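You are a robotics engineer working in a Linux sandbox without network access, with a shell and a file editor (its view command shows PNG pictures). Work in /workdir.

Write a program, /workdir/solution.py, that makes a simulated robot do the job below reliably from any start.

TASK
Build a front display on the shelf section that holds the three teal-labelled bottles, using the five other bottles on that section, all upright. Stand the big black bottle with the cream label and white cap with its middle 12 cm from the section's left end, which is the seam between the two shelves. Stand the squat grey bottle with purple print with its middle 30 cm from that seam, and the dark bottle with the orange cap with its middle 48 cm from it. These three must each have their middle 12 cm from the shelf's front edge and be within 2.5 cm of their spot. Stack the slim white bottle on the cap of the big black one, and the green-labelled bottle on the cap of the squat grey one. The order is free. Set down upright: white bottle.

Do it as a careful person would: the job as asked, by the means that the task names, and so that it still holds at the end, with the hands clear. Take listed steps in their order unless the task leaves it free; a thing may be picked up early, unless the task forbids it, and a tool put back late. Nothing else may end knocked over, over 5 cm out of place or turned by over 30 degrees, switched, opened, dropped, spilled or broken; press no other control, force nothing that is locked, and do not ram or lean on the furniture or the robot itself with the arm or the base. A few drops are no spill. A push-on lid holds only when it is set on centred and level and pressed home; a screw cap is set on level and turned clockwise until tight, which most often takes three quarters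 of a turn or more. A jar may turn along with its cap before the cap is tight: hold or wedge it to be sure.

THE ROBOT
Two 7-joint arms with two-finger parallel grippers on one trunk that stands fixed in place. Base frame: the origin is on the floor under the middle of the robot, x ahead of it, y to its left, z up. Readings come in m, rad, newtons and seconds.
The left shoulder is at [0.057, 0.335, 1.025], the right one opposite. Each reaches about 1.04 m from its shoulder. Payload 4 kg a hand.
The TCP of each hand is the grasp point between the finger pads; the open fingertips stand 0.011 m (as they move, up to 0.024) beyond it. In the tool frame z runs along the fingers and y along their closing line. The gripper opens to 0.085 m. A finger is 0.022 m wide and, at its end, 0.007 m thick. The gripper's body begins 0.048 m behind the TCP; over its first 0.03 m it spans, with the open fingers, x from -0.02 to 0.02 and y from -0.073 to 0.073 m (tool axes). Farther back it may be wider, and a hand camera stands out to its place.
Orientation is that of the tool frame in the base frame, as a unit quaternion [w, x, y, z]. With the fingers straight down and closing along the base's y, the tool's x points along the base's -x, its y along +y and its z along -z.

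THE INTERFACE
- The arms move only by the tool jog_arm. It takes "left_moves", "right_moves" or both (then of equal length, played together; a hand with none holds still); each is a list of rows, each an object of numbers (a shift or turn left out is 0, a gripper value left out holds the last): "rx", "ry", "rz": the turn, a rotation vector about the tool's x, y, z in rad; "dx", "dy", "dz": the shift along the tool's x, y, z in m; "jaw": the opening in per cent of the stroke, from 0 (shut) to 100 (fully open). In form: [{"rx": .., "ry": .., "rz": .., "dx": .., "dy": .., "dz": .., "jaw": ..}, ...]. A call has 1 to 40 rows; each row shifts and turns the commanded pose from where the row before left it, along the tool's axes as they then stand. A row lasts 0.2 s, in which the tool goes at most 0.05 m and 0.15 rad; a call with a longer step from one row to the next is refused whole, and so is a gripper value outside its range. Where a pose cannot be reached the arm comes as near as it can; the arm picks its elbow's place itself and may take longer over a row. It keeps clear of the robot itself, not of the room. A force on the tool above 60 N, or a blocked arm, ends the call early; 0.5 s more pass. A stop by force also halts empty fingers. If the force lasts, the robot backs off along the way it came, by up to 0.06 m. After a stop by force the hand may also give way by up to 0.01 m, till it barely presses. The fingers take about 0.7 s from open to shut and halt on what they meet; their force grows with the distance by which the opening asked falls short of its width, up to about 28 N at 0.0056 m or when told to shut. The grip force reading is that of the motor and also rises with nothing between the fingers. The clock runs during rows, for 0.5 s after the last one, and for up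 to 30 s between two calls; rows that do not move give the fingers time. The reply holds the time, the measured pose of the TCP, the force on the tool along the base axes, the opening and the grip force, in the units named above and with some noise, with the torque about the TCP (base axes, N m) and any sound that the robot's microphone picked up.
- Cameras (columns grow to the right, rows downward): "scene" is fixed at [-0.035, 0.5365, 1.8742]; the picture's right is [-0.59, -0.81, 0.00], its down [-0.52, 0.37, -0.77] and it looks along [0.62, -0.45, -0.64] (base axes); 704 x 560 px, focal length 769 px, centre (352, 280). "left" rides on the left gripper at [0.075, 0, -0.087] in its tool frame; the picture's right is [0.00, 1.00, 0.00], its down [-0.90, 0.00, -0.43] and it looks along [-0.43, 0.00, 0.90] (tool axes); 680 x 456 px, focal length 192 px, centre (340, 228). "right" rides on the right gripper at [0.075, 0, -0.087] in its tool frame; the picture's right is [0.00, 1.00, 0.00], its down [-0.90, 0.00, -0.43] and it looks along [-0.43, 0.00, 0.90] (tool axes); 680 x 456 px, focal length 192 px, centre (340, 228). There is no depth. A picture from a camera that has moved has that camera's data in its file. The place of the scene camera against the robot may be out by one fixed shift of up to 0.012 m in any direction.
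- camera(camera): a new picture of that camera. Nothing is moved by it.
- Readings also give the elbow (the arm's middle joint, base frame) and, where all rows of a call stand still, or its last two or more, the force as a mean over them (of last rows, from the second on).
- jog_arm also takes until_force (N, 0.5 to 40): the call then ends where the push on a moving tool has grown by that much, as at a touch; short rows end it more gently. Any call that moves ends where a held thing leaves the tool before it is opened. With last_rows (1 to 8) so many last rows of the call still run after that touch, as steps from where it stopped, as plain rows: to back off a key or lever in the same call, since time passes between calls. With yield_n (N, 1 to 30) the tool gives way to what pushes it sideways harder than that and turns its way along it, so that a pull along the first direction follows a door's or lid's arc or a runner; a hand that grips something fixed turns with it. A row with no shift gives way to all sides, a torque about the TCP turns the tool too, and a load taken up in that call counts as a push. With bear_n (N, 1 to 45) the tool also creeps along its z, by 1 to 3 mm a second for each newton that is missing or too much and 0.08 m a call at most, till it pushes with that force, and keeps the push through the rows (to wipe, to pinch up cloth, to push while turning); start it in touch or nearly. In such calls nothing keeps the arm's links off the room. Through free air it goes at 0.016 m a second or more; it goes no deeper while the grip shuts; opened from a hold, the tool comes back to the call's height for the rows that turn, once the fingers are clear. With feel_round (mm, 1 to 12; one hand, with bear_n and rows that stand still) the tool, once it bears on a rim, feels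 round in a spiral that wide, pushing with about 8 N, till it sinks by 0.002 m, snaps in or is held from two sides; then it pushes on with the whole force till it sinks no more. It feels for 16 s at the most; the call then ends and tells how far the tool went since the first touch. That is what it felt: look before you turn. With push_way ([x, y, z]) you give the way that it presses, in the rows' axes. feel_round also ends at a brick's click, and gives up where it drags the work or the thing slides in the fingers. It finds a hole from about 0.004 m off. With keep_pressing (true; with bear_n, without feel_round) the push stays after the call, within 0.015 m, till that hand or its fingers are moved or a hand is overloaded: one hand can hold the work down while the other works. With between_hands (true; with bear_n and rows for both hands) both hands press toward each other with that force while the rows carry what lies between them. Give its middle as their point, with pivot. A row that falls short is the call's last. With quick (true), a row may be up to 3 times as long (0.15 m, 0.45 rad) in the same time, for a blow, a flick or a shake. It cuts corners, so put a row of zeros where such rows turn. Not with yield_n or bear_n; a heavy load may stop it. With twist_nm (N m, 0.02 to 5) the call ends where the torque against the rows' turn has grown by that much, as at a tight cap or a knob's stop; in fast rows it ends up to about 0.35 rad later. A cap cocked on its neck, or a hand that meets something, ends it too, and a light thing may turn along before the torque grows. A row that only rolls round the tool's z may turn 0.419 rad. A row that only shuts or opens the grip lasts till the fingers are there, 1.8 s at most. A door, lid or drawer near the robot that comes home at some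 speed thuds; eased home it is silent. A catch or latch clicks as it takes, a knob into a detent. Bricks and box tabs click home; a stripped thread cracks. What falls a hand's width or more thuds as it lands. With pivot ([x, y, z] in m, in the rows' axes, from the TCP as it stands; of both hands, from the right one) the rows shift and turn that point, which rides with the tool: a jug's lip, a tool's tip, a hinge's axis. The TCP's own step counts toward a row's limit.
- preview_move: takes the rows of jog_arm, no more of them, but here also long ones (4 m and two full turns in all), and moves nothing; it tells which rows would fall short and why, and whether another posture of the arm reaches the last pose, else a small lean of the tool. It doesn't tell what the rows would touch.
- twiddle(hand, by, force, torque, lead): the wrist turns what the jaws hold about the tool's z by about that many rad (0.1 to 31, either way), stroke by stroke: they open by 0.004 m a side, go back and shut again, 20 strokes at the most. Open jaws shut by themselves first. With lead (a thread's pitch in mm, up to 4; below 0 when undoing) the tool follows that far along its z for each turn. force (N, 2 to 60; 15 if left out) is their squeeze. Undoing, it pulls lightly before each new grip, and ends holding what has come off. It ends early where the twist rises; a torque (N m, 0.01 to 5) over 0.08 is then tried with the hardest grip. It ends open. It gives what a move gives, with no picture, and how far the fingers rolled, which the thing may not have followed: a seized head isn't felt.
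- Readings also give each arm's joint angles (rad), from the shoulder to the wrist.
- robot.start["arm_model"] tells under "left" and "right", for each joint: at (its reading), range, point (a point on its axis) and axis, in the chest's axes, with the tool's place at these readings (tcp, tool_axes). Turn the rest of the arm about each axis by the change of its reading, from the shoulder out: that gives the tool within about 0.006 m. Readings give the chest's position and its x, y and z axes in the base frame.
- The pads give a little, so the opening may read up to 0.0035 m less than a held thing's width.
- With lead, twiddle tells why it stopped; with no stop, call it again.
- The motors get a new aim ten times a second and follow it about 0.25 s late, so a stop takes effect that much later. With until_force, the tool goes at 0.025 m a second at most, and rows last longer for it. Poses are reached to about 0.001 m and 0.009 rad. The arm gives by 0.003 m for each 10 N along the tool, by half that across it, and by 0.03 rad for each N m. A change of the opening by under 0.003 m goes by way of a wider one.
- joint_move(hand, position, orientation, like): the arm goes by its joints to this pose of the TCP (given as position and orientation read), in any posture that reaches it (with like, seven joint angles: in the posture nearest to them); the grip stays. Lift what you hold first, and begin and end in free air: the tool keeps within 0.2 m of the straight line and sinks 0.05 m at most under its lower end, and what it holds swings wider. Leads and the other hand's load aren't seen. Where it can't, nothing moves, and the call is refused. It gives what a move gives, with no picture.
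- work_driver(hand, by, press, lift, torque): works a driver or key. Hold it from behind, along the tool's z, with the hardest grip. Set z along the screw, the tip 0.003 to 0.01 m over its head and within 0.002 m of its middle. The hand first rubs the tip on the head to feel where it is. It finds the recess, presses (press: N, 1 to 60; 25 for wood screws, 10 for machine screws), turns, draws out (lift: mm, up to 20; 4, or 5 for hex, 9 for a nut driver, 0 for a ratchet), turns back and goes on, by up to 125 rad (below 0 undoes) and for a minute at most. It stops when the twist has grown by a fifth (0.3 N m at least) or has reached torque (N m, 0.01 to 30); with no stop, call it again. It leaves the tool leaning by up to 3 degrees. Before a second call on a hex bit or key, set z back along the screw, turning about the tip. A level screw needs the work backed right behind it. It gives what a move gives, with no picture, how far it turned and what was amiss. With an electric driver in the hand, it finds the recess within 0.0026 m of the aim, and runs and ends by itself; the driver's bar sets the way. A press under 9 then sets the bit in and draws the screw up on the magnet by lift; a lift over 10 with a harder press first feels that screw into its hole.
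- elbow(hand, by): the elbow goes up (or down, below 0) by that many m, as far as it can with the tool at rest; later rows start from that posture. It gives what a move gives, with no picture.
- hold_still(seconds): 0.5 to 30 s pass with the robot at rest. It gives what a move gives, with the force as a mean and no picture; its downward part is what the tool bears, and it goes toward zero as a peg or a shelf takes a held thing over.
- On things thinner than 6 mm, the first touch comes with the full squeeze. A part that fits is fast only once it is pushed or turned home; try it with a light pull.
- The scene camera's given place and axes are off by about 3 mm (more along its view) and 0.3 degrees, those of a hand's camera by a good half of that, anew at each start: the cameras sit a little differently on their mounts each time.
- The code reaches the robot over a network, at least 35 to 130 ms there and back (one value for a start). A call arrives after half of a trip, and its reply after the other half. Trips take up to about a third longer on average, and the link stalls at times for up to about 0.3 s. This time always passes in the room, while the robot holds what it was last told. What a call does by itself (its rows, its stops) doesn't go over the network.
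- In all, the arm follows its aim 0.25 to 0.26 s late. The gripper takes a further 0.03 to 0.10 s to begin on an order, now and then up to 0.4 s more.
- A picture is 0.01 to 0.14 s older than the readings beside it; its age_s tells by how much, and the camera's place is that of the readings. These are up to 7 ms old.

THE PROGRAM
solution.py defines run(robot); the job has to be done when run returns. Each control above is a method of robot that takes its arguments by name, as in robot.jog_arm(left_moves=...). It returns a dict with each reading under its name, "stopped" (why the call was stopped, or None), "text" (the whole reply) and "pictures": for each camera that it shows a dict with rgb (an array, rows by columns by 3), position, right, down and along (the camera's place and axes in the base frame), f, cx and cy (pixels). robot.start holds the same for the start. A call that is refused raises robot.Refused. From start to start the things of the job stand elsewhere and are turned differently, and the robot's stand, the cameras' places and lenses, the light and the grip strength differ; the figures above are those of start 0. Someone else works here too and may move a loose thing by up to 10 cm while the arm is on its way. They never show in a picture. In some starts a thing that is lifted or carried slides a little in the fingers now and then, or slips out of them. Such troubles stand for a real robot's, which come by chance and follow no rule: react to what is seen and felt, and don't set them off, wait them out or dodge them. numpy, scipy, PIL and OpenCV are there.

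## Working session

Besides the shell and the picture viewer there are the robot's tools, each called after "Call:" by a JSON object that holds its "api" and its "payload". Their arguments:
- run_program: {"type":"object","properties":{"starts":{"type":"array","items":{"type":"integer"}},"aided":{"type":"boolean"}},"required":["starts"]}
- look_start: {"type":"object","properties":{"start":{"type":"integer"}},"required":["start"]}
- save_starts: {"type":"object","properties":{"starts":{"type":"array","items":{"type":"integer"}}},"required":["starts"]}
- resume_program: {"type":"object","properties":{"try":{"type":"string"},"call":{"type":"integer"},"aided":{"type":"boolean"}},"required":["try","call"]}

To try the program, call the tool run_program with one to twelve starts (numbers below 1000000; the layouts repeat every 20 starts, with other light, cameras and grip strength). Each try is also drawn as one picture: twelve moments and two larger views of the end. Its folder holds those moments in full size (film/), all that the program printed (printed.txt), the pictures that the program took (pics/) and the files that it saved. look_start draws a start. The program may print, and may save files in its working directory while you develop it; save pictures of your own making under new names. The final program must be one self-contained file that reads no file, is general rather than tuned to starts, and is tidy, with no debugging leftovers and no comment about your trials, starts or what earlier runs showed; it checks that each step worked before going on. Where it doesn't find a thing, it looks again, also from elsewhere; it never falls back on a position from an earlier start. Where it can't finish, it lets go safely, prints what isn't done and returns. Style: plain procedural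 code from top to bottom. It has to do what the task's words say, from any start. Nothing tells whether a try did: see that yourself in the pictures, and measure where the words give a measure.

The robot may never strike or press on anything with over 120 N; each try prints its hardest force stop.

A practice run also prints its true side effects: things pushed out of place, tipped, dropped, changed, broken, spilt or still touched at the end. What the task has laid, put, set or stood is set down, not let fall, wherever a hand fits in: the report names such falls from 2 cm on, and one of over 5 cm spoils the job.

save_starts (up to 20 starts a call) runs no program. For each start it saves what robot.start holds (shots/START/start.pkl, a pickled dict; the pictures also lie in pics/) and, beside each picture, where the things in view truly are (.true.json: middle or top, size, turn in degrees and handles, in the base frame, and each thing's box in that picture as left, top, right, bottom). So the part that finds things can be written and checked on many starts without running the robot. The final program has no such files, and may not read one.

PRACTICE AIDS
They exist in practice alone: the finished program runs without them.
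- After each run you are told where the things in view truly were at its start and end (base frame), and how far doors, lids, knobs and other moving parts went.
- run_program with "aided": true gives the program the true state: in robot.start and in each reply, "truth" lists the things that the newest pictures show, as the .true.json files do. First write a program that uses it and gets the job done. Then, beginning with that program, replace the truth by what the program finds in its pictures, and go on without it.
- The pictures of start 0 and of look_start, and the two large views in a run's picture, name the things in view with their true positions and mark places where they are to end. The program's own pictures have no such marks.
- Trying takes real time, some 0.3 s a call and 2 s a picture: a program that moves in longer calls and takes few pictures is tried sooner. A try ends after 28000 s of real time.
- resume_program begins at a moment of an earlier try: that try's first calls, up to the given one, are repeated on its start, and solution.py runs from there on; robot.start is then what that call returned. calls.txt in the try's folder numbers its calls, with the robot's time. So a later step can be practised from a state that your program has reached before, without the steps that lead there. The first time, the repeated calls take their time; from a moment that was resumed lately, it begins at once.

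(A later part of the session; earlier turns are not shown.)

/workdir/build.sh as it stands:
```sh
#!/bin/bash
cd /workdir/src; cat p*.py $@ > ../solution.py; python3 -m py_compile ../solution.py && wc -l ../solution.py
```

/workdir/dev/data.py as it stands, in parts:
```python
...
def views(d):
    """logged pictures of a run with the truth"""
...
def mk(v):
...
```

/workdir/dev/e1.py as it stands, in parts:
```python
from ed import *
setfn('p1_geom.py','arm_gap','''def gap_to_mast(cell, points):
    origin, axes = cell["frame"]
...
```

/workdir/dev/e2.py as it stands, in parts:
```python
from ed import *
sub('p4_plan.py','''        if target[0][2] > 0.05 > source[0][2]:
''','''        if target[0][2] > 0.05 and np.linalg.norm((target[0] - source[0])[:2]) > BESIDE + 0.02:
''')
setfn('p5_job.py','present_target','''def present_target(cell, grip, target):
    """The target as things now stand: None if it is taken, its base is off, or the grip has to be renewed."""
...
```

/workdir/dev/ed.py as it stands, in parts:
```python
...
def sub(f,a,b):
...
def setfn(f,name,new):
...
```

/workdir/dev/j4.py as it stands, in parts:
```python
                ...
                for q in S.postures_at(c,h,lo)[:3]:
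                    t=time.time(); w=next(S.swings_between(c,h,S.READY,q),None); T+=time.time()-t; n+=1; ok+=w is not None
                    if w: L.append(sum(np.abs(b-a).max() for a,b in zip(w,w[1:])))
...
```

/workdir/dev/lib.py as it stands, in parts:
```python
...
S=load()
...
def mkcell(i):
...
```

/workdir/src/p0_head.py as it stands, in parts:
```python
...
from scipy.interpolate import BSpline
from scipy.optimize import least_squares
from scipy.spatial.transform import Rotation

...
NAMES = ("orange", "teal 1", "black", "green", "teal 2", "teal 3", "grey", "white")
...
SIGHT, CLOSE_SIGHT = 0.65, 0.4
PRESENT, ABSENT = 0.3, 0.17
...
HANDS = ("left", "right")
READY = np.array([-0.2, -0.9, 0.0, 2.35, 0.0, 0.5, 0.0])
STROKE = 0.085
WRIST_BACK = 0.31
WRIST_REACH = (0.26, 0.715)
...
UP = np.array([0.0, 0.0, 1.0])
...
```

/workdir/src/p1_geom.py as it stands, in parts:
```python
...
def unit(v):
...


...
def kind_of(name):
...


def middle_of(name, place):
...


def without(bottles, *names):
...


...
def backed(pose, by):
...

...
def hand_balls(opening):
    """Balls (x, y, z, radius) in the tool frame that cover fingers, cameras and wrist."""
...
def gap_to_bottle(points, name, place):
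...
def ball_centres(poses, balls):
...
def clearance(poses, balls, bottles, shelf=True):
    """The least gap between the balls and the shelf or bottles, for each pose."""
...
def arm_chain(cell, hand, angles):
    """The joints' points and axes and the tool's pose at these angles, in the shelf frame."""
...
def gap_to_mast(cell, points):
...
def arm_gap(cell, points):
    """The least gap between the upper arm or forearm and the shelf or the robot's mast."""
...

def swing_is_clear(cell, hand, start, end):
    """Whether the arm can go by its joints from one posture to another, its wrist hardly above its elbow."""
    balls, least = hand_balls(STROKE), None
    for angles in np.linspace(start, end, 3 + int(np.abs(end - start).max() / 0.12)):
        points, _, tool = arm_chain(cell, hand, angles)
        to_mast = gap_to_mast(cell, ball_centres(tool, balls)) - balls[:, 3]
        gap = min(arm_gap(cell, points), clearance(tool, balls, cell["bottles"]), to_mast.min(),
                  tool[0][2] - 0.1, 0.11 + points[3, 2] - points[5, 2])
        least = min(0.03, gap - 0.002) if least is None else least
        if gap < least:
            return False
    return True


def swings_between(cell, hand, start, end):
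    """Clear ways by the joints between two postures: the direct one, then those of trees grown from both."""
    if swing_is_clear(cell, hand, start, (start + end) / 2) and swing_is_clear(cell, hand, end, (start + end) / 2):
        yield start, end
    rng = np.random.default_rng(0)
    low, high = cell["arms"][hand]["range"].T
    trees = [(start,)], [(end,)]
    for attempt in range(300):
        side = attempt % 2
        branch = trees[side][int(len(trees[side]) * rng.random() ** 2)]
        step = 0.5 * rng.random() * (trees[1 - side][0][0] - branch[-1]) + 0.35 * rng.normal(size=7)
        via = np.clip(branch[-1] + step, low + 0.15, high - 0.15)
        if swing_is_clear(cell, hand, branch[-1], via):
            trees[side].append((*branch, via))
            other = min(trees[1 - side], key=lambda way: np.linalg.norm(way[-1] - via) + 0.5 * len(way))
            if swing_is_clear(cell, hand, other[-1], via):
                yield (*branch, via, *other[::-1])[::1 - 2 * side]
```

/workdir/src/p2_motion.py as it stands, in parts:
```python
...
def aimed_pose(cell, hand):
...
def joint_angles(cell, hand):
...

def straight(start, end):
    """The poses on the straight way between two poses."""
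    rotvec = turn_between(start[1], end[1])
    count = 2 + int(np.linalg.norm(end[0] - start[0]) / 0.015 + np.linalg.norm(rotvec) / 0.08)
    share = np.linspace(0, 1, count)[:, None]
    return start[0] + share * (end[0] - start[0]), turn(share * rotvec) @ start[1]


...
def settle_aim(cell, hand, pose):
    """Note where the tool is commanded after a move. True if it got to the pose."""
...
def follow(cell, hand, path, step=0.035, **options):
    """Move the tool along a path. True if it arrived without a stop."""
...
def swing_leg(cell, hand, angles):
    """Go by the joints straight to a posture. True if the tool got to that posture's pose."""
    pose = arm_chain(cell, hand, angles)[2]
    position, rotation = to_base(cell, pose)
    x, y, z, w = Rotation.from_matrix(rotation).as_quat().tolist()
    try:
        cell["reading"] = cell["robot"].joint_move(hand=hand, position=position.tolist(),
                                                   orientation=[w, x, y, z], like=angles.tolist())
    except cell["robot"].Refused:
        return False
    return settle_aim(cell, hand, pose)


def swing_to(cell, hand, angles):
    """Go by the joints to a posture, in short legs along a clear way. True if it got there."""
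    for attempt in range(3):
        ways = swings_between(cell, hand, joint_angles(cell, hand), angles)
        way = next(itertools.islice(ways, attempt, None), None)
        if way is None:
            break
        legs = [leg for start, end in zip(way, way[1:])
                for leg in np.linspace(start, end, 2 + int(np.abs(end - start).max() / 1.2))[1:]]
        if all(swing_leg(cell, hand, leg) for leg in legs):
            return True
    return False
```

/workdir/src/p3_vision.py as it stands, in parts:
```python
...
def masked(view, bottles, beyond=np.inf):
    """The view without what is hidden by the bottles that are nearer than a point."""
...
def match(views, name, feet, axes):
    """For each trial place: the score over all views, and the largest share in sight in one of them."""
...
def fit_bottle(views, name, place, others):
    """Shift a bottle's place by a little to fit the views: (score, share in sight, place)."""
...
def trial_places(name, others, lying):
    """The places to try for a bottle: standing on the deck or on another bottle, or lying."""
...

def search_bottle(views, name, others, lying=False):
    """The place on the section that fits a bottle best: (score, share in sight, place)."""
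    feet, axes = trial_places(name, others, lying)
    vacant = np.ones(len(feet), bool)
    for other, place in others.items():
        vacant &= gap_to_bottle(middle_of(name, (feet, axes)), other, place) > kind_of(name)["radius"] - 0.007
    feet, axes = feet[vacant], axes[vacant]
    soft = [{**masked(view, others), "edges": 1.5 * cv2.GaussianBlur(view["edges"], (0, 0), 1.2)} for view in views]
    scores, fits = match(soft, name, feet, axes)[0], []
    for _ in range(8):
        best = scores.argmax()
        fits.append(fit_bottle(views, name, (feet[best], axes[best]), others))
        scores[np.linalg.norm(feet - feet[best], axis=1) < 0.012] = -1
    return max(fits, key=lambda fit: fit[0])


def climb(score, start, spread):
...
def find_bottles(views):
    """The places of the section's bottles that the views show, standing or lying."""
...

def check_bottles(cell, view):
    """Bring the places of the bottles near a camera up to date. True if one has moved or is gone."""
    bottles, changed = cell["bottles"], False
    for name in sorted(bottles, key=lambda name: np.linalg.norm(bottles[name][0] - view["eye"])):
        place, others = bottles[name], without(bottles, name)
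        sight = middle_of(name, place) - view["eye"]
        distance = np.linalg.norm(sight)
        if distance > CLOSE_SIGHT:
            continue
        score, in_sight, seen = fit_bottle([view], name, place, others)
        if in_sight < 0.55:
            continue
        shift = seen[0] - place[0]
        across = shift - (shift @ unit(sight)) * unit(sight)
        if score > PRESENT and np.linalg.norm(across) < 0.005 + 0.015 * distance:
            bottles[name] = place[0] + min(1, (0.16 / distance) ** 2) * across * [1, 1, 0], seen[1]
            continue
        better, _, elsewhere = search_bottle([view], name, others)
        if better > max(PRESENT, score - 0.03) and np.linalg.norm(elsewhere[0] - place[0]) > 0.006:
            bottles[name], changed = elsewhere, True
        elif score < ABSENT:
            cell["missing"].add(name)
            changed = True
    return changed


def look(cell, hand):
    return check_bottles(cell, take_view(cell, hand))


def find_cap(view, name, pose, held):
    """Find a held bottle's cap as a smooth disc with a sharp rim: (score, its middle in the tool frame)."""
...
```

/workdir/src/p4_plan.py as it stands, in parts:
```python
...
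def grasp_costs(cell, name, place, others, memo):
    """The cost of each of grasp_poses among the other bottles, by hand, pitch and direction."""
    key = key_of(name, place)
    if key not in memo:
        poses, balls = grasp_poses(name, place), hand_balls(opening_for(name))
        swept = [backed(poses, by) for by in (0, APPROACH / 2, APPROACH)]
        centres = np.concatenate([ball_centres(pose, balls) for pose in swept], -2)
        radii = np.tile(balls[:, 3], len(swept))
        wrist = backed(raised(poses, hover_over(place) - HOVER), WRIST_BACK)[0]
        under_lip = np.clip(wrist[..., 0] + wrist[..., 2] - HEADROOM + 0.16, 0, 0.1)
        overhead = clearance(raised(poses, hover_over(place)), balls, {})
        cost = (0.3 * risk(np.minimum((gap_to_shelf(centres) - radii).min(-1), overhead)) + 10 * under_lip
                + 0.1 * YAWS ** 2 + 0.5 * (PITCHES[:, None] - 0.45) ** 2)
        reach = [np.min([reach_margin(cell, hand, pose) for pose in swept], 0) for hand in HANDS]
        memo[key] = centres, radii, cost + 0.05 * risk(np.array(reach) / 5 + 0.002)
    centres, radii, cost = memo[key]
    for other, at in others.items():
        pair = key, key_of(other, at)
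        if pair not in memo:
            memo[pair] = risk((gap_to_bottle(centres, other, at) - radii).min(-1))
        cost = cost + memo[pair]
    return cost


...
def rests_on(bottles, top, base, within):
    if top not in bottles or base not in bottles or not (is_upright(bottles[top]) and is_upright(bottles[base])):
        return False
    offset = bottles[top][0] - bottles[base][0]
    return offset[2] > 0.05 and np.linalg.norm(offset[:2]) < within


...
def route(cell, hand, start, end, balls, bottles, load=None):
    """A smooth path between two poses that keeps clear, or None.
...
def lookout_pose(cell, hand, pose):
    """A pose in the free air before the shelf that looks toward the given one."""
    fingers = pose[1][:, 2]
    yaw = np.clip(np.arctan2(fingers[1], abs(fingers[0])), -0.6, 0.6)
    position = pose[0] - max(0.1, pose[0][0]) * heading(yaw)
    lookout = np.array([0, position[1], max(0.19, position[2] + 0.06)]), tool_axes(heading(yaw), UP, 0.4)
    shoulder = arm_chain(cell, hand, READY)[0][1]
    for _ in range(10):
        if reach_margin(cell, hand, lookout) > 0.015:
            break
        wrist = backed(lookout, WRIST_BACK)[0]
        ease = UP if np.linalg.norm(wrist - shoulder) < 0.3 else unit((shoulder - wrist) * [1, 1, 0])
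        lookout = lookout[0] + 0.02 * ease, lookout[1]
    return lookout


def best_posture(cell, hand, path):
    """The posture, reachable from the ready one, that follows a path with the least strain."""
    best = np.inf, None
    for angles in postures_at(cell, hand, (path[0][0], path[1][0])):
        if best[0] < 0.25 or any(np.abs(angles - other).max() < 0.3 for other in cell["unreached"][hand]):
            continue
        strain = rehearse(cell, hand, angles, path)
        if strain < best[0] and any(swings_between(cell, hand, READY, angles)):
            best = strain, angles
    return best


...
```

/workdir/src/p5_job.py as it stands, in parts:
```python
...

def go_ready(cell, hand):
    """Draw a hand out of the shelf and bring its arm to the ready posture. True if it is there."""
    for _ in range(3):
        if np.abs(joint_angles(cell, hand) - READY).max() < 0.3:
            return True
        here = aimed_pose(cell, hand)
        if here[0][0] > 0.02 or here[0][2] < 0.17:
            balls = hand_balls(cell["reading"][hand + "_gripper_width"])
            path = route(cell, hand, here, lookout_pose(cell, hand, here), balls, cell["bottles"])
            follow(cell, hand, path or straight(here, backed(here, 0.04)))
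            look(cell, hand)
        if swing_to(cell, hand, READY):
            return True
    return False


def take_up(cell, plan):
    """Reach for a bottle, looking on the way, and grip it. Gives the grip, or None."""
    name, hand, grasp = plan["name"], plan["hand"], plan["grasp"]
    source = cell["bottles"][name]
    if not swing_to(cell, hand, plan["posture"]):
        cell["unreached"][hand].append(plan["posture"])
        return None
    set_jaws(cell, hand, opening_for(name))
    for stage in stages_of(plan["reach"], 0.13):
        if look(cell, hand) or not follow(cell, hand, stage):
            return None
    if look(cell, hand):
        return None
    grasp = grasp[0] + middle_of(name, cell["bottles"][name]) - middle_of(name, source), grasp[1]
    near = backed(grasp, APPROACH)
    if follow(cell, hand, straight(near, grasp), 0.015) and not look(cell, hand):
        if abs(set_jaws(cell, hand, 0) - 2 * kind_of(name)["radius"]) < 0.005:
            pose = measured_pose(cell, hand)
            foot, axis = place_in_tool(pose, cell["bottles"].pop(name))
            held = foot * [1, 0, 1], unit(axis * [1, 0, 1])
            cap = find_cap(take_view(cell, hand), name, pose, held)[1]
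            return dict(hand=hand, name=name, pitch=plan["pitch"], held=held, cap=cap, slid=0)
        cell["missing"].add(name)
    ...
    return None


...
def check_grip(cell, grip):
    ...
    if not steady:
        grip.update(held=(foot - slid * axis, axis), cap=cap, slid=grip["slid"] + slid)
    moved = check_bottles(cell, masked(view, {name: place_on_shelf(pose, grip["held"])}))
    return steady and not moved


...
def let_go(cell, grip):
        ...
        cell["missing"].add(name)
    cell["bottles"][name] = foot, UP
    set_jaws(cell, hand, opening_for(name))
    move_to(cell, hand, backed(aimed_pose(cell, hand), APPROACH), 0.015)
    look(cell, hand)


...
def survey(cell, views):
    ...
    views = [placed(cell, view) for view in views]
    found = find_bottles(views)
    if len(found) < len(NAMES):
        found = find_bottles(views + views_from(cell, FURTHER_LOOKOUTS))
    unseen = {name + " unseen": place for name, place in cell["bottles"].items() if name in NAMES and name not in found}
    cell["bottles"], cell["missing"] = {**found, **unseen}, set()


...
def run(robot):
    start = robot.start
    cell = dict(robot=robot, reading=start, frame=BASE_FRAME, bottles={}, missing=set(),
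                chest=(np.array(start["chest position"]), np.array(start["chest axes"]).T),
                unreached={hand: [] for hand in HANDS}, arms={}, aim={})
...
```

View /tmp/m.png

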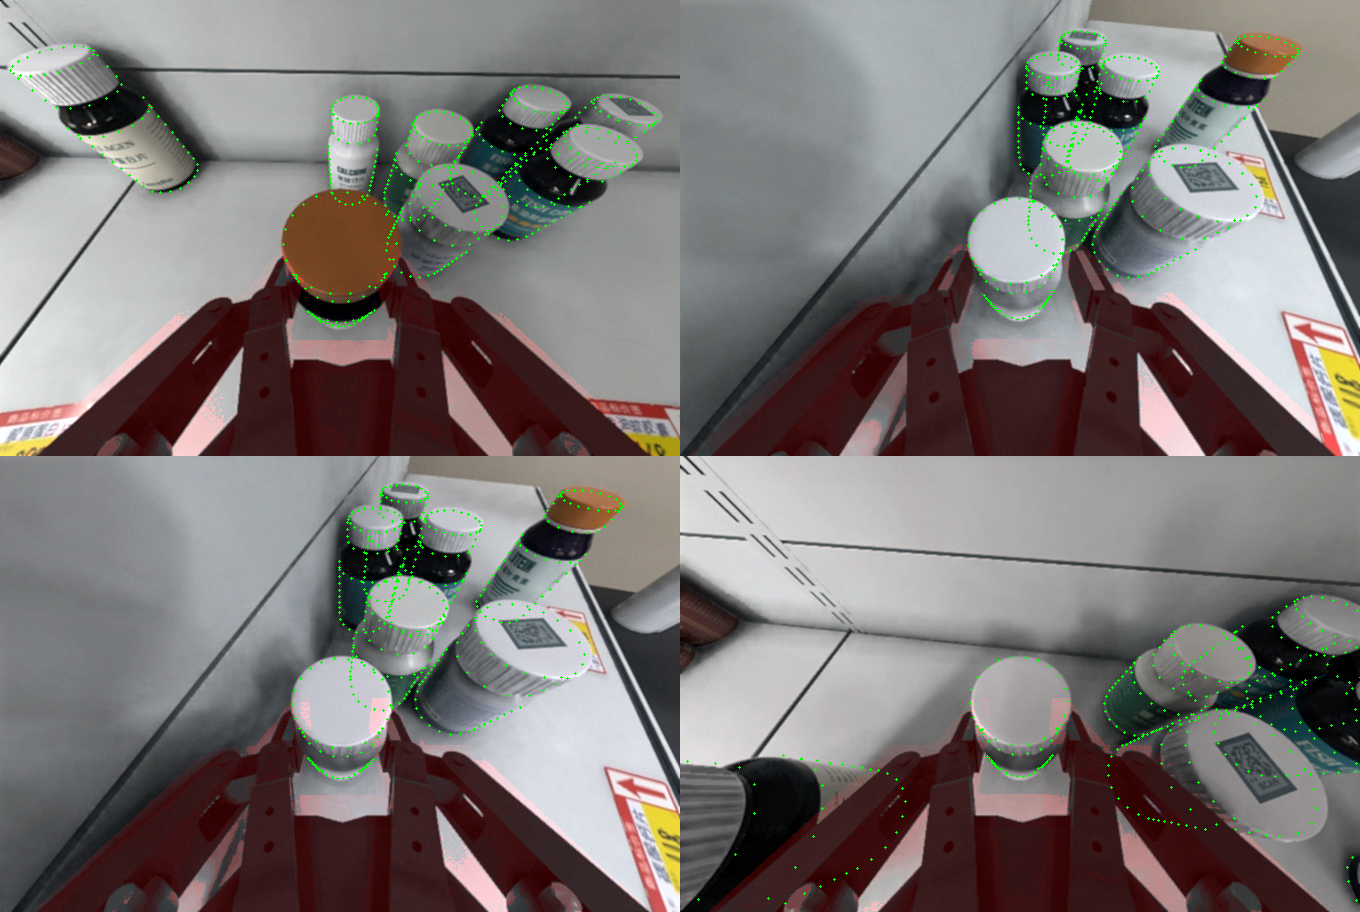

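```bash
cd /workdir/dev && cat > e3.py <<'EOF'
from ed import *
setfn('p1_geom.py','reach_margin','''def idle_hand(cell, hand):
    """Points along the other hand, from wrist to fingers, as it rests in the ready posture."""
    points, _, tool = arm_chain(cell, HANDS[hand == "left"], READY)
    return np.linspace(points[5], tool[0], 4)


def reach_margin(cell, hand, poses):
    """How far the wrist is inside the arm's reach, and clear of the other hand at rest."""
    shoulder = arm_chain(cell, hand, READY)[0][1]
    span = np.linalg.norm(backed(poses, WRIST_BACK)[0] - shoulder, axis=-1)
    margin = np.minimum(span - WRIST_REACH[0], WRIST_REACH[1] - span)
    for idle, by in itertools.product(idle_hand(cell, hand), (0.1, WRIST_BACK)):
        margin = np.minimum(margin, np.linalg.norm(backed(poses, by)[0] - idle, axis=-1) - 0.19)
    return margin
''')
setfn('p1_geom.py','swing_is_clear','''def swing_is_clear(cell, hand, start, end):
    """Whether the arm can go by its joints from one posture to another, its wrist hardly above its elbow."""
    balls, idle, least = hand_balls(STROKE), idle_hand(cell, hand), None
    for angles in np.linspace(start, end, 3 + int(np.abs(end - start).max() / 0.12)):
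        points, _, tool = arm_chain(cell, hand, angles)
        centres = ball_centres(tool, balls)
        to_robot = np.minimum(gap_to_mast(cell, centres), cdist(centres, idle).min(1) - 0.09) - balls[:, 3]
        gaps = np.array([arm_gap(cell, points), clearance(tool, balls, cell["bottles"]), to_robot.min(),
                         tool[0][2] - 0.1, 0.11 + points[3, 2] - points[5, 2]])
        least = np.minimum(0.03, gaps - 0.002) if least is None else least
        if (gaps < least).any():
            return False
    return True
''')
sub('p0_head.py','from scipy.optimize import least_squares\n','from scipy.spatial.distance import cdist\n')
sub('p1_geom.py','''def swings_between(cell, hand, start, end):
    """Clear ways by the joints between two postures: the direct one, then those of trees grown from both."""
    if swing_is_clear(cell, hand, start, (start + end) / 2) and swing_is_clear(cell, hand, end, (start + end) / 2):
        yield start, end
    rng = np.random.default_rng(0)
''','''def swing_between(cell, hand, start, end, variant=0):
    """A clear way by the joints between two postures, direct or through trees grown from both; or None."""
    middle = (start + end) / 2
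    if not variant and swing_is_clear(cell, hand, start, middle) and swing_is_clear(cell, hand, end, middle):
        return start, end
    rng = np.random.default_rng(variant)
''')
sub('p1_geom.py','''                yield (*branch, via, *other[::-1])[::1 - 2 * side]
''','''                return (*branch, via, *other[::-1])[::1 - 2 * side]
    return None
''')
sub('p2_motion.py','''    for attempt in range(3):
        ways = swings_between(cell, hand, joint_angles(cell, hand), angles)
        way = next(itertools.islice(ways, attempt, None), None)
''','''    for variant in range(4):
        way = swing_between(cell, hand, joint_angles(cell, hand), angles, variant)
''')
sub('p2_motion.py','''    """Go by the joints straight to a posture. True if the tool got to that posture's pose."""''','''    """Go by the joints straight to a posture. True if the arm got there."""''')
sub('p2_motion.py','''        return False
    return settle_aim(cell, hand, pose)
''','''        return False
    return settle_aim(cell, hand, pose) and is_at(cell, hand, angles)
''')
sub('p2_motion.py','''def straight(start, end):''','''def is_at(cell, hand, angles):
    return np.abs(joint_angles(cell, hand) - angles).max() < 0.4


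def straight(start, end):''')
sub('p4_plan.py','any(swings_between(cell, hand, READY, angles))','swing_between(cell, hand, READY, angles)')
setfn('p5_job.py','go_ready','''def go_ready(cell, hand):
    """Draw a hand out of the shelf and bring its arm to the ready posture. True if it is there."""
    home = arm_chain(cell, hand, READY)[2][0]
    for share in (0, 0.3, 0.5, 0.8):
        if is_at(cell, hand, READY):
            return True
        here = aimed_pose(cell, hand)
        if share or here[0][0] > 0.02 or here[0][2] < 0.17:
            outside = lookout_pose(cell, hand, (here[0] + share * (home - here[0]) * [0, 1, 0], here[1]))
            balls = hand_balls(cell["reading"][hand + "_gripper_width"])
            path = route(cell, hand, here, outside, balls, cell["bottles"])
            follow(cell, hand, path or straight(here, backed(here, 0.04)))
            look(cell, hand)
        if swing_to(cell, hand, READY):
            return True
    return False
''')
sub('p4_plan.py','max(0.19, position[2] + 0.06)','np.clip(position[2] + 0.06, 0.19, 0.24)')
setfn('p3_vision.py','search_bottle','''def search_bottle(views, name, others, lying=False):
    """The place on the section that fits a bottle best: (score, share in sight, place)."""
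    feet, axes = trial_places(name, others, lying)
    vacant = np.ones(len(feet), bool)
    for other, place in others.items():
        vacant &= gap_to_bottle(middle_of(name, (feet, axes)), other, place) > kind_of(name)["radius"] - 0.007
    feet, axes, fits = feet[vacant], axes[vacant], []
    soft = [{**view, "edges": 1.5 * cv2.GaussianBlur(view["edges"], (0, 0), 1.2)} for view in views]
    for in_front in (others, {}):
        scores = match([masked(view, in_front) for view in soft], name, feet, axes)[0]
        for _ in range(5):
            best = scores.argmax()
            fits.append(fit_bottle(views, name, (feet[best], axes[best]), others))
            scores[np.linalg.norm(feet - feet[best], axis=1) < 0.012] = -1
    return max(fits, key=lambda fit: fit[0])
''')
setfn('p3_vision.py','find_bottles','''def find_bottles(views, expected):
    """The places of the section's bottles that the views show: where they are expected, or else anywhere."""
    fits = {name: fit_bottle(views, name, place, without(expected, name)) for name, place in expected.items()}
    bottles = {name: place for name, (score, _, place) in fits.items() if name in NAMES and score > PRESENT}
    for lying, name in itertools.product((False, False, True), NAMES):
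        if name not in bottles:
            score, _, place = search_bottle(views, name, bottles, lying)
            if score > PRESENT:
                bottles[name] = place
    return {name: fit_bottle(views, name, place, without(bottles, name))[2] for name, place in bottles.items()}
''')
setfn('p3_vision.py','check_bottles','''def check_bottles(cell, view):
    """Bring the places of the bottles near a camera up to date. True if one has moved or is gone.

    Where the fingers have stood a bottle is known better than a camera sees it.
    """
    bottles, changed = cell["bottles"], False
    for name in sorted(bottles, key=lambda name: np.linalg.norm(bottles[name][0] - view["eye"])):
        place, others = bottles[name], without(bottles, name)
        sight = middle_of(name, place) - view["eye"]
        distance = np.linalg.norm(sight)
        if distance > CLOSE_SIGHT:
            continue
        score, in_sight, seen = fit_bottle([view], name, place, others)
        if in_sight < 0.55:
            continue
        if score < PRESENT or np.abs(seen[0] - place[0]).max() > 0.007:
            better, _, elsewhere = search_bottle([view], name, others)
            if better > max(PRESENT, score + 0.03):
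                score, seen = better, elsewhere
        shift = seen[0] - place[0]
        across = shift - (shift @ unit(sight)) * unit(sight)
        if score < ABSENT:
            cell["missing"].add(name)
            changed = True
        elif score > PRESENT and np.linalg.norm(shift) > 0.004 + 0.05 * distance:
            cell["felt"].discard(name)
            bottles[name], changed = seen, True
        elif score > PRESENT and (name not in cell["felt"] or np.linalg.norm(across) > 0.007):
            bottles[name] = place[0] + min(1, (0.16 / distance) ** 2) * across * [1, 1, 0], seen[1]
    return changed
''')
sub('p5_job.py','''    found = find_bottles(views)
''','''    found = find_bottles(views, cell["bottles"])
''')
sub('p5_job.py','FURTHER_LOOKOUTS))\n','FURTHER_LOOKOUTS), cell["bottles"])\n')
sub('p5_job.py','''    cell["bottles"], cell["missing"] = {**found, **unseen}, set()
''','''    cell.update(bottles={**found, **unseen}, missing=set(), felt=set())
''')
sub('p5_job.py','''    cell["bottles"][name] = foot, UP
''','''    cell["bottles"][name] = foot, UP
    cell["felt"] = cell["felt"] | {name} if grip["sure"] else cell["felt"] - {name}
''')
sub('p5_job.py','cap=cap, slid=0)','cap=cap, slid=0, sure=True)')
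sub('p5_job.py','slid=grip["slid"] + slid)','slid=grip["slid"] + slid, sure=False)')
sub('p5_job.py','missing=set(),\n','missing=set(), felt=set(),\n')
EOF
python3 e3.py; sed -i 's/next(S.swings_between(c,h,S.READY,q),None)/S.swing_between(c,h,S.READY,q)/' j4.py; python3 j4.py 12 0; python3 - <<'EOF'
from lib import *
c=mkcell(16);c['bottles']={}
a=np.array([0.9,0.7,-0.3,1.3,-1.6,-1.,1.4]);b=np.array([0.98,0.52,-0.46,1.53,-0.95,-0.5,0.95])
print(S.swing_is_clear(c,'left',a,b))
for v in range(4): print(np.array(S.swing_between(c,'left',a,S.READY,v)).round(1))
EOF
```

```text
12 90 90 t 0.05 [2.089 3.11  3.47 ]
0 120 120 t 0.03 [1.834 2.718 3.265]
False
[[ 0.9  0.7 -0.3  1.3 -1.6 -1.   1.4]
 [ 0.6 -0.3 -0.5  2.2 -1.1 -0.4  0.8]
 [-0.2 -0.9  0.   2.4  0.   0.5  0. ]]
[[ 0.9  0.7 -0.3  1.3 -1.6 -1.   1.4]
 [ 0.7  0.  -0.6  1.6 -0.9 -0.3  0.5]
 [ 0.  -0.1  0.2  2.1 -0.9  0.2  0.4]
 [-0.2 -0.9  0.   2.4  0.   0.5  0. ]]
[[ 0.9  0.7 -0.3  1.3 -1.6 -1.   1.4]
 [ 0.2  0.1 -0.1  2.2 -1.4 -0.9  0.8]
 [ 0.  -0.6 -0.4  2.2 -0.5  0.3  0.2]
 [-0.2 -0.9  0.   2.4  0.   0.5  0. ]]
[[ 0.9  0.7 -0.3  1.3 -1.6 -1.   1.4]
 [ 0.9  0.3 -0.4  1.3 -2.1 -0.9  0.9]
 [-0.2 -0.9  0.   2.4  0.   0.5  0. ]]
```

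```bash
cd /workdir && ./build.sh hooks.py && cd dev && cat > s4.py <<'EOF'
from data import *
V=views('../runs/008_start829'); W=[mk(v) for v in V[98:104]]
t=time.time();print({n:p[0] for n,p in S.find_bottles(W,{}).items()},time.time()-t)
t=time.time();print({n:p[0] for n,p in S.find_bottles(W,V[100]['true']).items()},time.time()-t)
c=dict(bottles=dict(V[100]['true']),felt=set(),missing=set());print(S.check_bottles(c,W[3]))
EOF
python3 s4.py
```

```text
1470 ../solution.py
{'orange': array([ 0.123, -0.478,  0.   ]), 'teal 1': array([ 0.213, -0.431,  0.   ]), 'black': array([ 0.119, -0.114,  0.   ]), 'green': array([ 0.121, -0.296,  0.088]), 'teal 2': array([ 0.256, -0.475,  0.   ]), 'teal 3': array([ 0.268, -0.417,  0.   ]), 'grey': array([ 0.121, -0.296,  0.   ]), 'white': array([ 0.12 , -0.107,  0.117])} 6.8972625732421875
{'black': array([ 0.119, -0.114,  0.   ]), 'grey': array([ 0.121, -0.296, -0.   ]), 'orange': array([ 0.123, -0.477,  0.   ]), 'white': array([ 0.119, -0.107,  0.117]), 'green': array([ 0.121, -0.296,  0.088]), 'teal 1': array([ 0.213, -0.43 ,  0.   ]), 'teal 2': array([ 0.268, -0.416,  0.   ]), 'teal 3': array([ 0.256, -0.475,  0.   ])} 0.14959239959716797
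False
```

Call:
{"api": "run_program", "payload": {"starts": [316,1020,1121,1223,1324,1425,1526,1627,1728,1832], "aided": true}}

```text
start 316: the program ran to its end; ended at 410 s after 230 calls; force stops 0; side effects: none; picture: runs/009_start316/film.png
truly, at the start (base frame, m): collagen bottle middle [0.858, 0.261, 0.987], turned -176.0 degrees; right bay main shelf top [0.76, -0.171, 0.93], turned -90.0 degrees; zinc bottle middle [0.87, -0.34, 0.972], turned -100.0 degrees; lutein bottle middle [0.839, 0.138, 0.979], turned -85.0 degrees; calcium bottle middle [0.858, 0.058, 0.976], turned -115.0 degrees; spirulina bottle middle [0.84, -0.03, 0.974], turned -90.0 degrees; price card middle [0.652, -0.155, 0.93], turned -92.0 degrees; price card middle [0.635, 0.238, 0.93], turned -82.0 degrees; price card middle [0.643, 0.03, 0.93], turned -89.0 degrees
truly, at the end (base frame, m): collagen bottle middle [0.728, 0.184, 0.987], turned -175.0 degrees; right bay main shelf top [0.76, -0.171, 0.93], turned -90.0 degrees; zinc bottle middle [0.73, 0.003, 0.972], turned -99.0 degrees; lutein bottle middle [0.729, -0.176, 0.979], turned -66.0 degrees; calcium bottle middle [0.727, 0.183, 1.093], turned -115.0 degrees; spirulina bottle middle [0.728, 0.003, 1.062], turned -90.0 degrees; price card middle [0.645, -0.36, 0.93], turned -88.0 degrees; price card middle [0.647, 0.492, 0.93], turned -92.0 degrees; price card middle [0.635, 0.238, 0.93], turned -82.0 degrees
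The display is built.

start 1020: the program ran to its end; ended at 565 s after 336 calls; force stops 0; side effects: none; picture: runs/009_start1020/film.png
truly, at the start (base frame, m): collagen bottle middle [0.823, 0.307, 0.987], turned -98.0 degrees; right bay main shelf top [0.71, -0.121, 0.93], turned -90.0 degrees; zinc bottle middle [0.82, -0.29, 0.972], turned -100.0 degrees; lutein bottle middle [0.77, 0.21, 0.979], turned -90.0 degrees; calcium bottle middle [0.815, 0.138, 0.976], turned 49.0 degrees; spirulina bottle middle [0.79, 0.02, 0.974], turned -90.0 degrees; price card middle [0.602, -0.105, 0.93], turned -92.0 degrees; price card middle [0.597, 0.542, 0.93], turned -92.0 degrees; price card middle [0.595, -0.31, 0.93], turned -88.0 degrees; price card middle [0.593, 0.08, 0.93], turned -89.0 degrees
truly, at the end (base frame, m): collagen bottle middle [0.676, 0.231, 0.987], turned -91.0 degrees; right bay main shelf top [0.71, -0.121, 0.93], turned -90.0 degrees; zinc bottle middle [0.681, 0.051, 0.972], turned -97.0 degrees; lutein bottle middle [0.678, -0.129, 0.979], turned -81.0 degrees; calcium bottle middle [0.671, 0.229, 1.093], turned 50.0 degrees; spirulina bottle middle [0.682, 0.05, 1.062], turned -71.0 degrees; bottle cap middle [0.671, 0.229, 1.133], turned 50.0 degrees; price card middle [0.585, 0.288, 0.93], turned -82.0 degrees; price card middle [0.595, -0.31, 0.93], turned -88.0 degrees; bottle cap middle [0.676, 0.231, 1.036], turned -91.0 degrees; price card middle [0.597, 0.542, 0.93], turned -92.0 degrees
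The display is built.

start 1121: the program ran to its end; ended at 445 s after 248 calls; force stops 0; side effects: none; picture: runs/009_start1121/film.png
truly, at the start (base frame, m): collagen bottle middle [0.761, 0.37, 0.987], turned 169.0 degrees; right bay main shelf top [0.66, -0.071, 0.93], turned -90.0 degrees; zinc bottle middle [0.77, -0.24, 0.972], turned -100.0 degrees; lutein bottle middle [0.706, 0.184, 0.979], turned -22.0 degrees; calcium bottle middle [0.782, 0.164, 0.976], turned -68.0 degrees; spirulina bottle middle [0.74, 0.07, 0.974], turned -90.0 degrees; price card middle [0.552, -0.055, 0.93], turned -92.0 degrees; price card middle [0.545, -0.26, 0.93], turned -88.0 degrees; price card middle [0.547, 0.592, 0.93], turned -92.0 degrees; bottle cap middle [0.673, 0.628, 1.032], turned -95.0 degrees; bottle cap middle [0.721, -0.03, 1.017], turned -115.0 degrees; price card middle [0.543, 0.13, 0.93], turned -89.0 degrees
truly, at the end (base frame, m): collagen bottle middle [0.624, 0.281, 0.987], turned 169.0 degrees; right bay main shelf top [0.66, -0.071, 0.93], turned -90.0 degrees; zinc bottle middle [0.631, 0.1, 0.972], turned -100.0 degrees; lutein bottle middle [0.63, -0.08, 0.979], turned -33.0 degrees; calcium bottle middle [0.624, 0.281, 1.093], turned -67.0 degrees; spirulina bottle middle [0.628, 0.1, 1.062], turned -89.0 degrees; bottle cap middle [0.624, 0.281, 1.133], turned -67.0 degrees; price card middle [0.535, 0.338, 0.93], turned -82.0 degrees; bottle cap middle [0.624, 0.281, 1.036], turned 169.0 degrees; price card middle [0.545, -0.26, 0.93], turned -88.0 degrees; price card middle [0.547, 0.592, 0.93], turned -92.0 degrees; bottle cap middle [0.628, 0.1, 1.101], turned -89.0 degrees; price card middle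 [0.543, 0.13, 0.93], turned -89.0 degrees
The display is built.

start 1223: the program ran to its end; ended at 433 s after 251 calls; force stops 0; side effects: none; picture: runs/009_start1223/film.png
truly, at the start (base frame, m): collagen bottle middle [0.723, 0.407, 0.987], turned -98.0 degrees; right bay main shelf top [0.61, -0.021, 0.93], turned -90.0 degrees; zinc bottle middle [0.72, -0.19, 0.972], turned -100.0 degrees; lutein bottle middle [0.67, 0.31, 0.979], turned -90.0 degrees; calcium bottle middle [0.718, 0.201, 0.976], turned 142.0 degrees; spirulina bottle middle [0.69, 0.12, 0.974], turned -90.0 degrees; price card middle [0.502, -0.005, 0.93], turned -92.0 degrees; price card middle [0.495, -0.21, 0.93], turned -88.0 degrees; price card middle [0.497, 0.642, 0.93], turned -92.0 degrees; bottle cap middle [0.671, 0.02, 1.017], turned -115.0 degrees; bottle cap middle [0.623, 0.678, 1.032], turned -95.0 degrees; bottle cap middle [0.714, -0.025, 1.017], turned -90.0 degrees; fish oil bottle middle [0.671, 0.02, 0.975], turned -115.0 degrees; price card middle [0.493, 0.18, 0.93], turned -89.0 degrees; price card middle [0.485, 0.388, 0.93], turned -82.0 degrees; bottle cap middle [0.72, -0.19, 1.009], turned -100.0 degrees
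truly, at the end (base frame, m): collagen bottle middle [0.581, 0.33, 0.987], turned -79.0 degrees; right bay main shelf top [0.61, -0.021, 0.93], turned -90.0 degrees; zinc bottle middle [0.579, 0.15, 0.972], turned -94.0 degrees; lutein bottle middle [0.58, -0.031, 0.979], turned -96.0 degrees; calcium bottle middle [0.581, 0.33, 1.093], turned 154.0 degrees; spirulina bottle middle [0.58, 0.15, 1.062], turned -66.0 degrees; bottle cap middle [0.581, 0.33, 1.133], turned 154.0 degrees; bottle cap middle [0.581, 0.33, 1.036], turned -79.0 degrees; price card middle [0.485, 0.388, 0.93], turned -82.0 degrees; bottle cap middle [0.58, 0.15, 1.101], turned -66.0 degrees; price card middle [0.495, -0.21, 0.93], turned -88.0 degrees; price card middle [0.493, 0.18, 0.93], turned -89.0 degrees; bottle cap middle [0.579, 0.15, 1.009], turned -94.0 degrees; price card middle [0.497, 0.642, 0.93], turned -92.0 degrees
The display is built.

start 1324: the program ran to its end; ended at 471 s after 259 calls; force stops 0; side effects: none; picture: runs/009_start1324/film.png
truly, at the start (base frame, m): collagen bottle middle [0.823, 0.307, 0.987], turned -98.0 degrees; right bay main shelf top [0.71, -0.121, 0.93], turned -90.0 degrees; zinc bottle middle [0.82, -0.29, 0.972], turned -100.0 degrees; lutein bottle middle [0.776, 0.213, 0.979], turned 97.0 degrees; calcium bottle middle [0.832, 0.114, 0.976], turned -68.0 degrees; spirulina bottle middle [0.79, 0.02, 0.974], turned -90.0 degrees; price card middle [0.602, -0.105, 0.93], turned -92.0 degrees; price card middle [0.585, 0.288, 0.93], turned -82.0 degrees; price card middle [0.593, 0.08, 0.93], turned -89.0 degrees; price card middle [0.595, -0.31, 0.93], turned -88.0 degrees
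truly, at the end (base frame, m): collagen bottle middle [0.681, 0.232, 0.987], turned -91.0 degrees; right bay main shelf top [0.71, -0.121, 0.93], turned -90.0 degrees; zinc bottle middle [0.678, 0.052, 0.972], turned -100.0 degrees; lutein bottle middle [0.679, -0.129, 0.979], turned 85.0 degrees; calcium bottle middle [0.681, 0.232, 1.093], turned -68.0 degrees; spirulina bottle middle [0.677, 0.052, 1.062], turned -85.0 degrees; price card middle [0.585, 0.288, 0.93], turned -82.0 degrees; bottle cap middle [0.681, 0.232, 1.133], turned -68.0 degrees; price card middle [0.595, -0.31, 0.93], turned -88.0 degrees; price card middle [0.597, 0.542, 0.93], turned -92.0 degrees; bottle cap middle [0.681, 0.232, 1.036], turned -91.0 degrees
Not in place: white, green.

start 1425: the program ran to its end; ended at 410 s after 237 calls; force stops 0; side effects: none; picture: runs/009_start1425/film.png
truly, at the start (base frame, m): collagen bottle middle [0.823, 0.357, 0.987], turned -98.0 degrees; right bay main shelf top [0.71, -0.071, 0.93], turned -90.0 degrees; zinc bottle middle [0.82, -0.24, 0.972], turned -100.0 degrees; lutein bottle middle [0.769, 0.272, 0.979], turned 151.0 degrees; calcium bottle middle [0.832, 0.164, 0.976], turned -68.0 degrees; spirulina bottle middle [0.79, 0.07, 0.974], turned -90.0 degrees; price card middle [0.602, -0.055, 0.93], turned -92.0 degrees; price card middle [0.595, -0.26, 0.93], turned -88.0 degrees; price card middle [0.597, 0.592, 0.93], turned -92.0 degrees; price card middle [0.593, 0.13, 0.93], turned -89.0 degrees
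truly, at the end (base frame, m): collagen bottle middle [0.676, 0.28, 0.987], turned -92.0 degrees; right bay main shelf top [0.71, -0.071, 0.93], turned -90.0 degrees; zinc bottle middle [0.68, 0.1, 0.972], turned -99.0 degrees; lutein bottle middle [0.677, -0.081, 0.979], turned 151.0 degrees; calcium bottle middle [0.676, 0.279, 1.093], turned -68.0 degrees; spirulina bottle middle [0.675, 0.1, 1.062], turned -81.0 degrees; bottle cap middle [0.676, 0.279, 1.133], turned -68.0 degrees; price card middle [0.585, 0.338, 0.93], turned -82.0 degrees; bottle cap middle [0.676, 0.28, 1.036], turned -92.0 degrees; price card middle [0.595, -0.26, 0.93], turned -88.0 degrees; price card middle [0.597, 0.592, 0.93], turned -92.0 degrees
The display is built.

start 1526: the program ran to its end; ended at 488 s after 286 calls; force stops 0; side effects: none; picture: runs/009_start1526/film.png
truly, at the start (base frame, m): collagen bottle middle [0.873, 0.257, 0.987], turned -98.0 degrees; right bay main shelf top [0.76, -0.171, 0.93], turned -90.0 degrees; zinc bottle middle [0.87, -0.34, 0.972], turned -100.0 degrees; lutein bottle middle [0.812, 0.172, 0.979], turned -178.0 degrees; calcium bottle middle [0.871, 0.05, 0.976], turned -115.0 degrees; spirulina bottle middle [0.84, -0.03, 0.974], turned -90.0 degrees; price card middle [0.652, -0.155, 0.93], turned -92.0 degrees; price card middle [0.635, 0.238, 0.93], turned -82.0 degrees; price card middle [0.643, 0.03, 0.93], turned -89.0 degrees
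truly, at the end (base frame, m): collagen bottle middle [0.729, 0.182, 0.987], turned -97.0 degrees; right bay main shelf top [0.76, -0.171, 0.93], turned -90.0 degrees; zinc bottle middle [0.731, 0.001, 0.972], turned -99.0 degrees; lutein bottle middle [0.73, -0.178, 0.979], turned -177.0 degrees; calcium bottle middle [0.73, 0.181, 1.093], turned -108.0 degrees; spirulina bottle middle [0.729, 0.0, 1.062], turned -68.0 degrees; price card middle [0.645, -0.36, 0.93], turned -88.0 degrees; price card middle [0.647, 0.492, 0.93], turned -92.0 degrees; price card middle [0.635, 0.238, 0.93], turned -82.0 degrees
The display is built.

start 1627: the program ran to its end; ended at 416 s after 235 calls; force stops 0; side effects: none; picture: runs/009_start1627/film.png
truly, at the start (base frame, m): collagen bottle middle [0.873, 0.257, 0.987], turned -98.0 degrees; right bay main shelf top [0.76, -0.171, 0.93], turned -90.0 degrees; zinc bottle middle [0.87, -0.34, 0.972], turned -100.0 degrees; lutein bottle middle [0.822, 0.135, 0.979], turned -143.0 degrees; calcium bottle middle [0.867, 0.049, 0.976], turned -176.0 degrees; spirulina bottle middle [0.84, -0.03, 0.974], turned -90.0 degrees; price card middle [0.635, 0.238, 0.93], turned -82.0 degrees; price card middle [0.652, -0.155, 0.93], turned -92.0 degrees; price card middle [0.643, 0.03, 0.93], turned -89.0 degrees
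truly, at the end (base frame, m): collagen bottle middle [0.728, 0.181, 0.987], turned -98.0 degrees; right bay main shelf top [0.76, -0.171, 0.93], turned -90.0 degrees; zinc bottle middle [0.731, 0.0, 0.972], turned -100.0 degrees; lutein bottle middle [0.733, -0.178, 0.979], turned -143.0 degrees; calcium bottle middle [0.73, 0.182, 1.093], turned -175.0 degrees; spirulina bottle middle [0.73, 0.0, 1.062], turned -72.0 degrees; price card middle [0.645, -0.36, 0.93], turned -88.0 degrees; price card middle [0.647, 0.492, 0.93], turned -92.0 degrees; price card middle [0.635, 0.238, 0.93], turned -82.0 degrees
The display is built.

start 1728: the program ran to its end; ended at 440 s after 241 calls; force stops 0; side effects: none; picture: runs/009_start1728/film.png
truly, at the start (base frame, m): collagen bottle middle [0.723, 0.507, 0.987], turned -98.0 degrees; right bay main shelf top [0.61, 0.079, 0.93], turned -90.0 degrees; zinc bottle middle [0.72, -0.09, 0.972], turned -100.0 degrees; lutein bottle middle [0.675, 0.394, 0.979], turned -148.0 degrees; calcium bottle middle [0.707, 0.317, 0.976], turned 6.0 degrees; spirulina bottle middle [0.69, 0.22, 0.974], turned -90.0 degrees; price card middle [0.502, 0.095, 0.93], turned -92.0 degrees; price card middle [0.495, -0.11, 0.93], turned -88.0 degrees; bottle cap middle [0.671, 0.12, 1.017], turned -115.0 degrees; bottle cap middle [0.714, 0.075, 1.017], turned -90.0 degrees; fish oil bottle middle [0.671, 0.12, 0.975], turned -115.0 degrees; price card middle [0.493, 0.28, 0.93], turned -89.0 degrees; bottle cap middle [0.72, -0.09, 1.009], turned -100.0 degrees; bottle cap middle [0.727, 0.134, 1.017], turned -95.0 degrees; fish oil bottle middle [0.714, 0.075, 0.975], turned -90.0 degrees; bottle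 cap middle [0.69, 0.22, 1.013], turned -90.0 degrees
truly, at the end (base frame, m): collagen bottle middle [0.58, 0.43, 0.987], turned -122.0 degrees; right bay main shelf top [0.61, 0.079, 0.93], turned -90.0 degrees; zinc bottle middle [0.583, 0.25, 0.972], turned -82.0 degrees; lutein bottle middle [0.581, 0.069, 0.979], turned -116.0 degrees; calcium bottle middle [0.581, 0.43, 1.093], turned 12.0 degrees; spirulina bottle middle [0.582, 0.25, 1.062], turned -60.0 degrees; bottle cap middle [0.581, 0.43, 1.133], turned 12.0 degrees; bottle cap middle [0.582, 0.25, 1.101], turned -60.0 degrees; bottle cap middle [0.58, 0.43, 1.036], turned -122.0 degrees; price card middle [0.485, 0.488, 0.93], turned -82.0 degrees; price card middle [0.493, 0.28, 0.93], turned -89.0 degrees; bottle cap middle [0.583, 0.25, 1.009], turned -82.0 degrees; price card middle [0.495, -0.11, 0.93], turned -88.0 degrees; price card middle [0.502, 0.095, 0.93], turned -92.0 degrees; bottle cap middle [0.581, 0.069, 1.024], turned -116.0 degrees
The display is built.

start 1832: the program ran to its end; ended at 519 s after 282 calls; force stops 0; side effects: none; picture: runs/009_start1832/film.png
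truly, at the start (base frame, m): collagen bottle middle [0.673, 0.357, 0.987], turned -98.0 degrees; right bay main shelf top [0.56, -0.07, 0.93], turned -90.0 degrees; zinc bottle middle [0.67, -0.24, 0.972], turned -100.0 degrees; lutein bottle middle [0.62, 0.26, 0.979], turned -90.0 degrees; calcium bottle middle [0.662, 0.18, 0.976], turned -68.0 degrees; spirulina bottle middle [0.64, 0.07, 0.974], turned -90.0 degrees; price card middle [0.445, -0.26, 0.93], turned -88.0 degrees; price card middle [0.452, -0.055, 0.93], turned -92.0 degrees; bottle cap middle [0.67, -0.24, 1.009], turned -100.0 degrees; price card middle [0.446, 0.592, 0.93], turned -92.0 degrees; bottle cap middle [0.573, 0.628, 1.032], turned -95.0 degrees; bottle cap middle [0.621, -0.03, 1.017], turned -115.0 degrees; bottle cap middle [0.664, -0.075, 1.017], turned -90.0 degrees; fish oil bottle middle [0.621, -0.03, 0.975], turned -115.0 degrees; iron bottle middle [0.573, 0.628, 0.985], turned -95.0 degrees; fish oil bottle middle [0.664, -0.075, 0.975], turned -90.0 degrees
truly, at the end (base frame, m): collagen bottle middle [0.534, 0.28, 0.987], turned -73.0 degrees; right bay main shelf top [0.56, -0.07, 0.93], turned -90.0 degrees; zinc bottle middle [0.532, 0.1, 0.972], turned -98.0 degrees; lutein bottle middle [0.534, -0.081, 0.979], turned -104.0 degrees; calcium bottle middle [0.534, 0.28, 1.093], turned -67.0 degrees; spirulina bottle middle [0.532, 0.1, 1.062], turned -103.0 degrees; bottle cap middle [0.534, 0.28, 1.133], turned -67.0 degrees; bottle cap middle [0.534, 0.28, 1.036], turned -73.0 degrees; price card middle [0.435, 0.338, 0.93], turned -82.0 degrees; price card middle [0.445, -0.26, 0.93], turned -88.0 degrees; bottle cap middle [0.532, 0.1, 1.101], turned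 -103.0 degrees; price card middle [0.446, 0.592, 0.93], turned -92.0 degrees; bottle cap middle [0.573, 0.628, 1.032], turned -95.0 degrees; bottle cap middle [0.625, 0.568, 1.032], turned -90.0 degrees; price card middle [0.443, 0.131, 0.93], turned -89.0 degrees; bottle cap middle [0.532, 0.1, 1.009], turned -98.0 degrees
The display is built.
```

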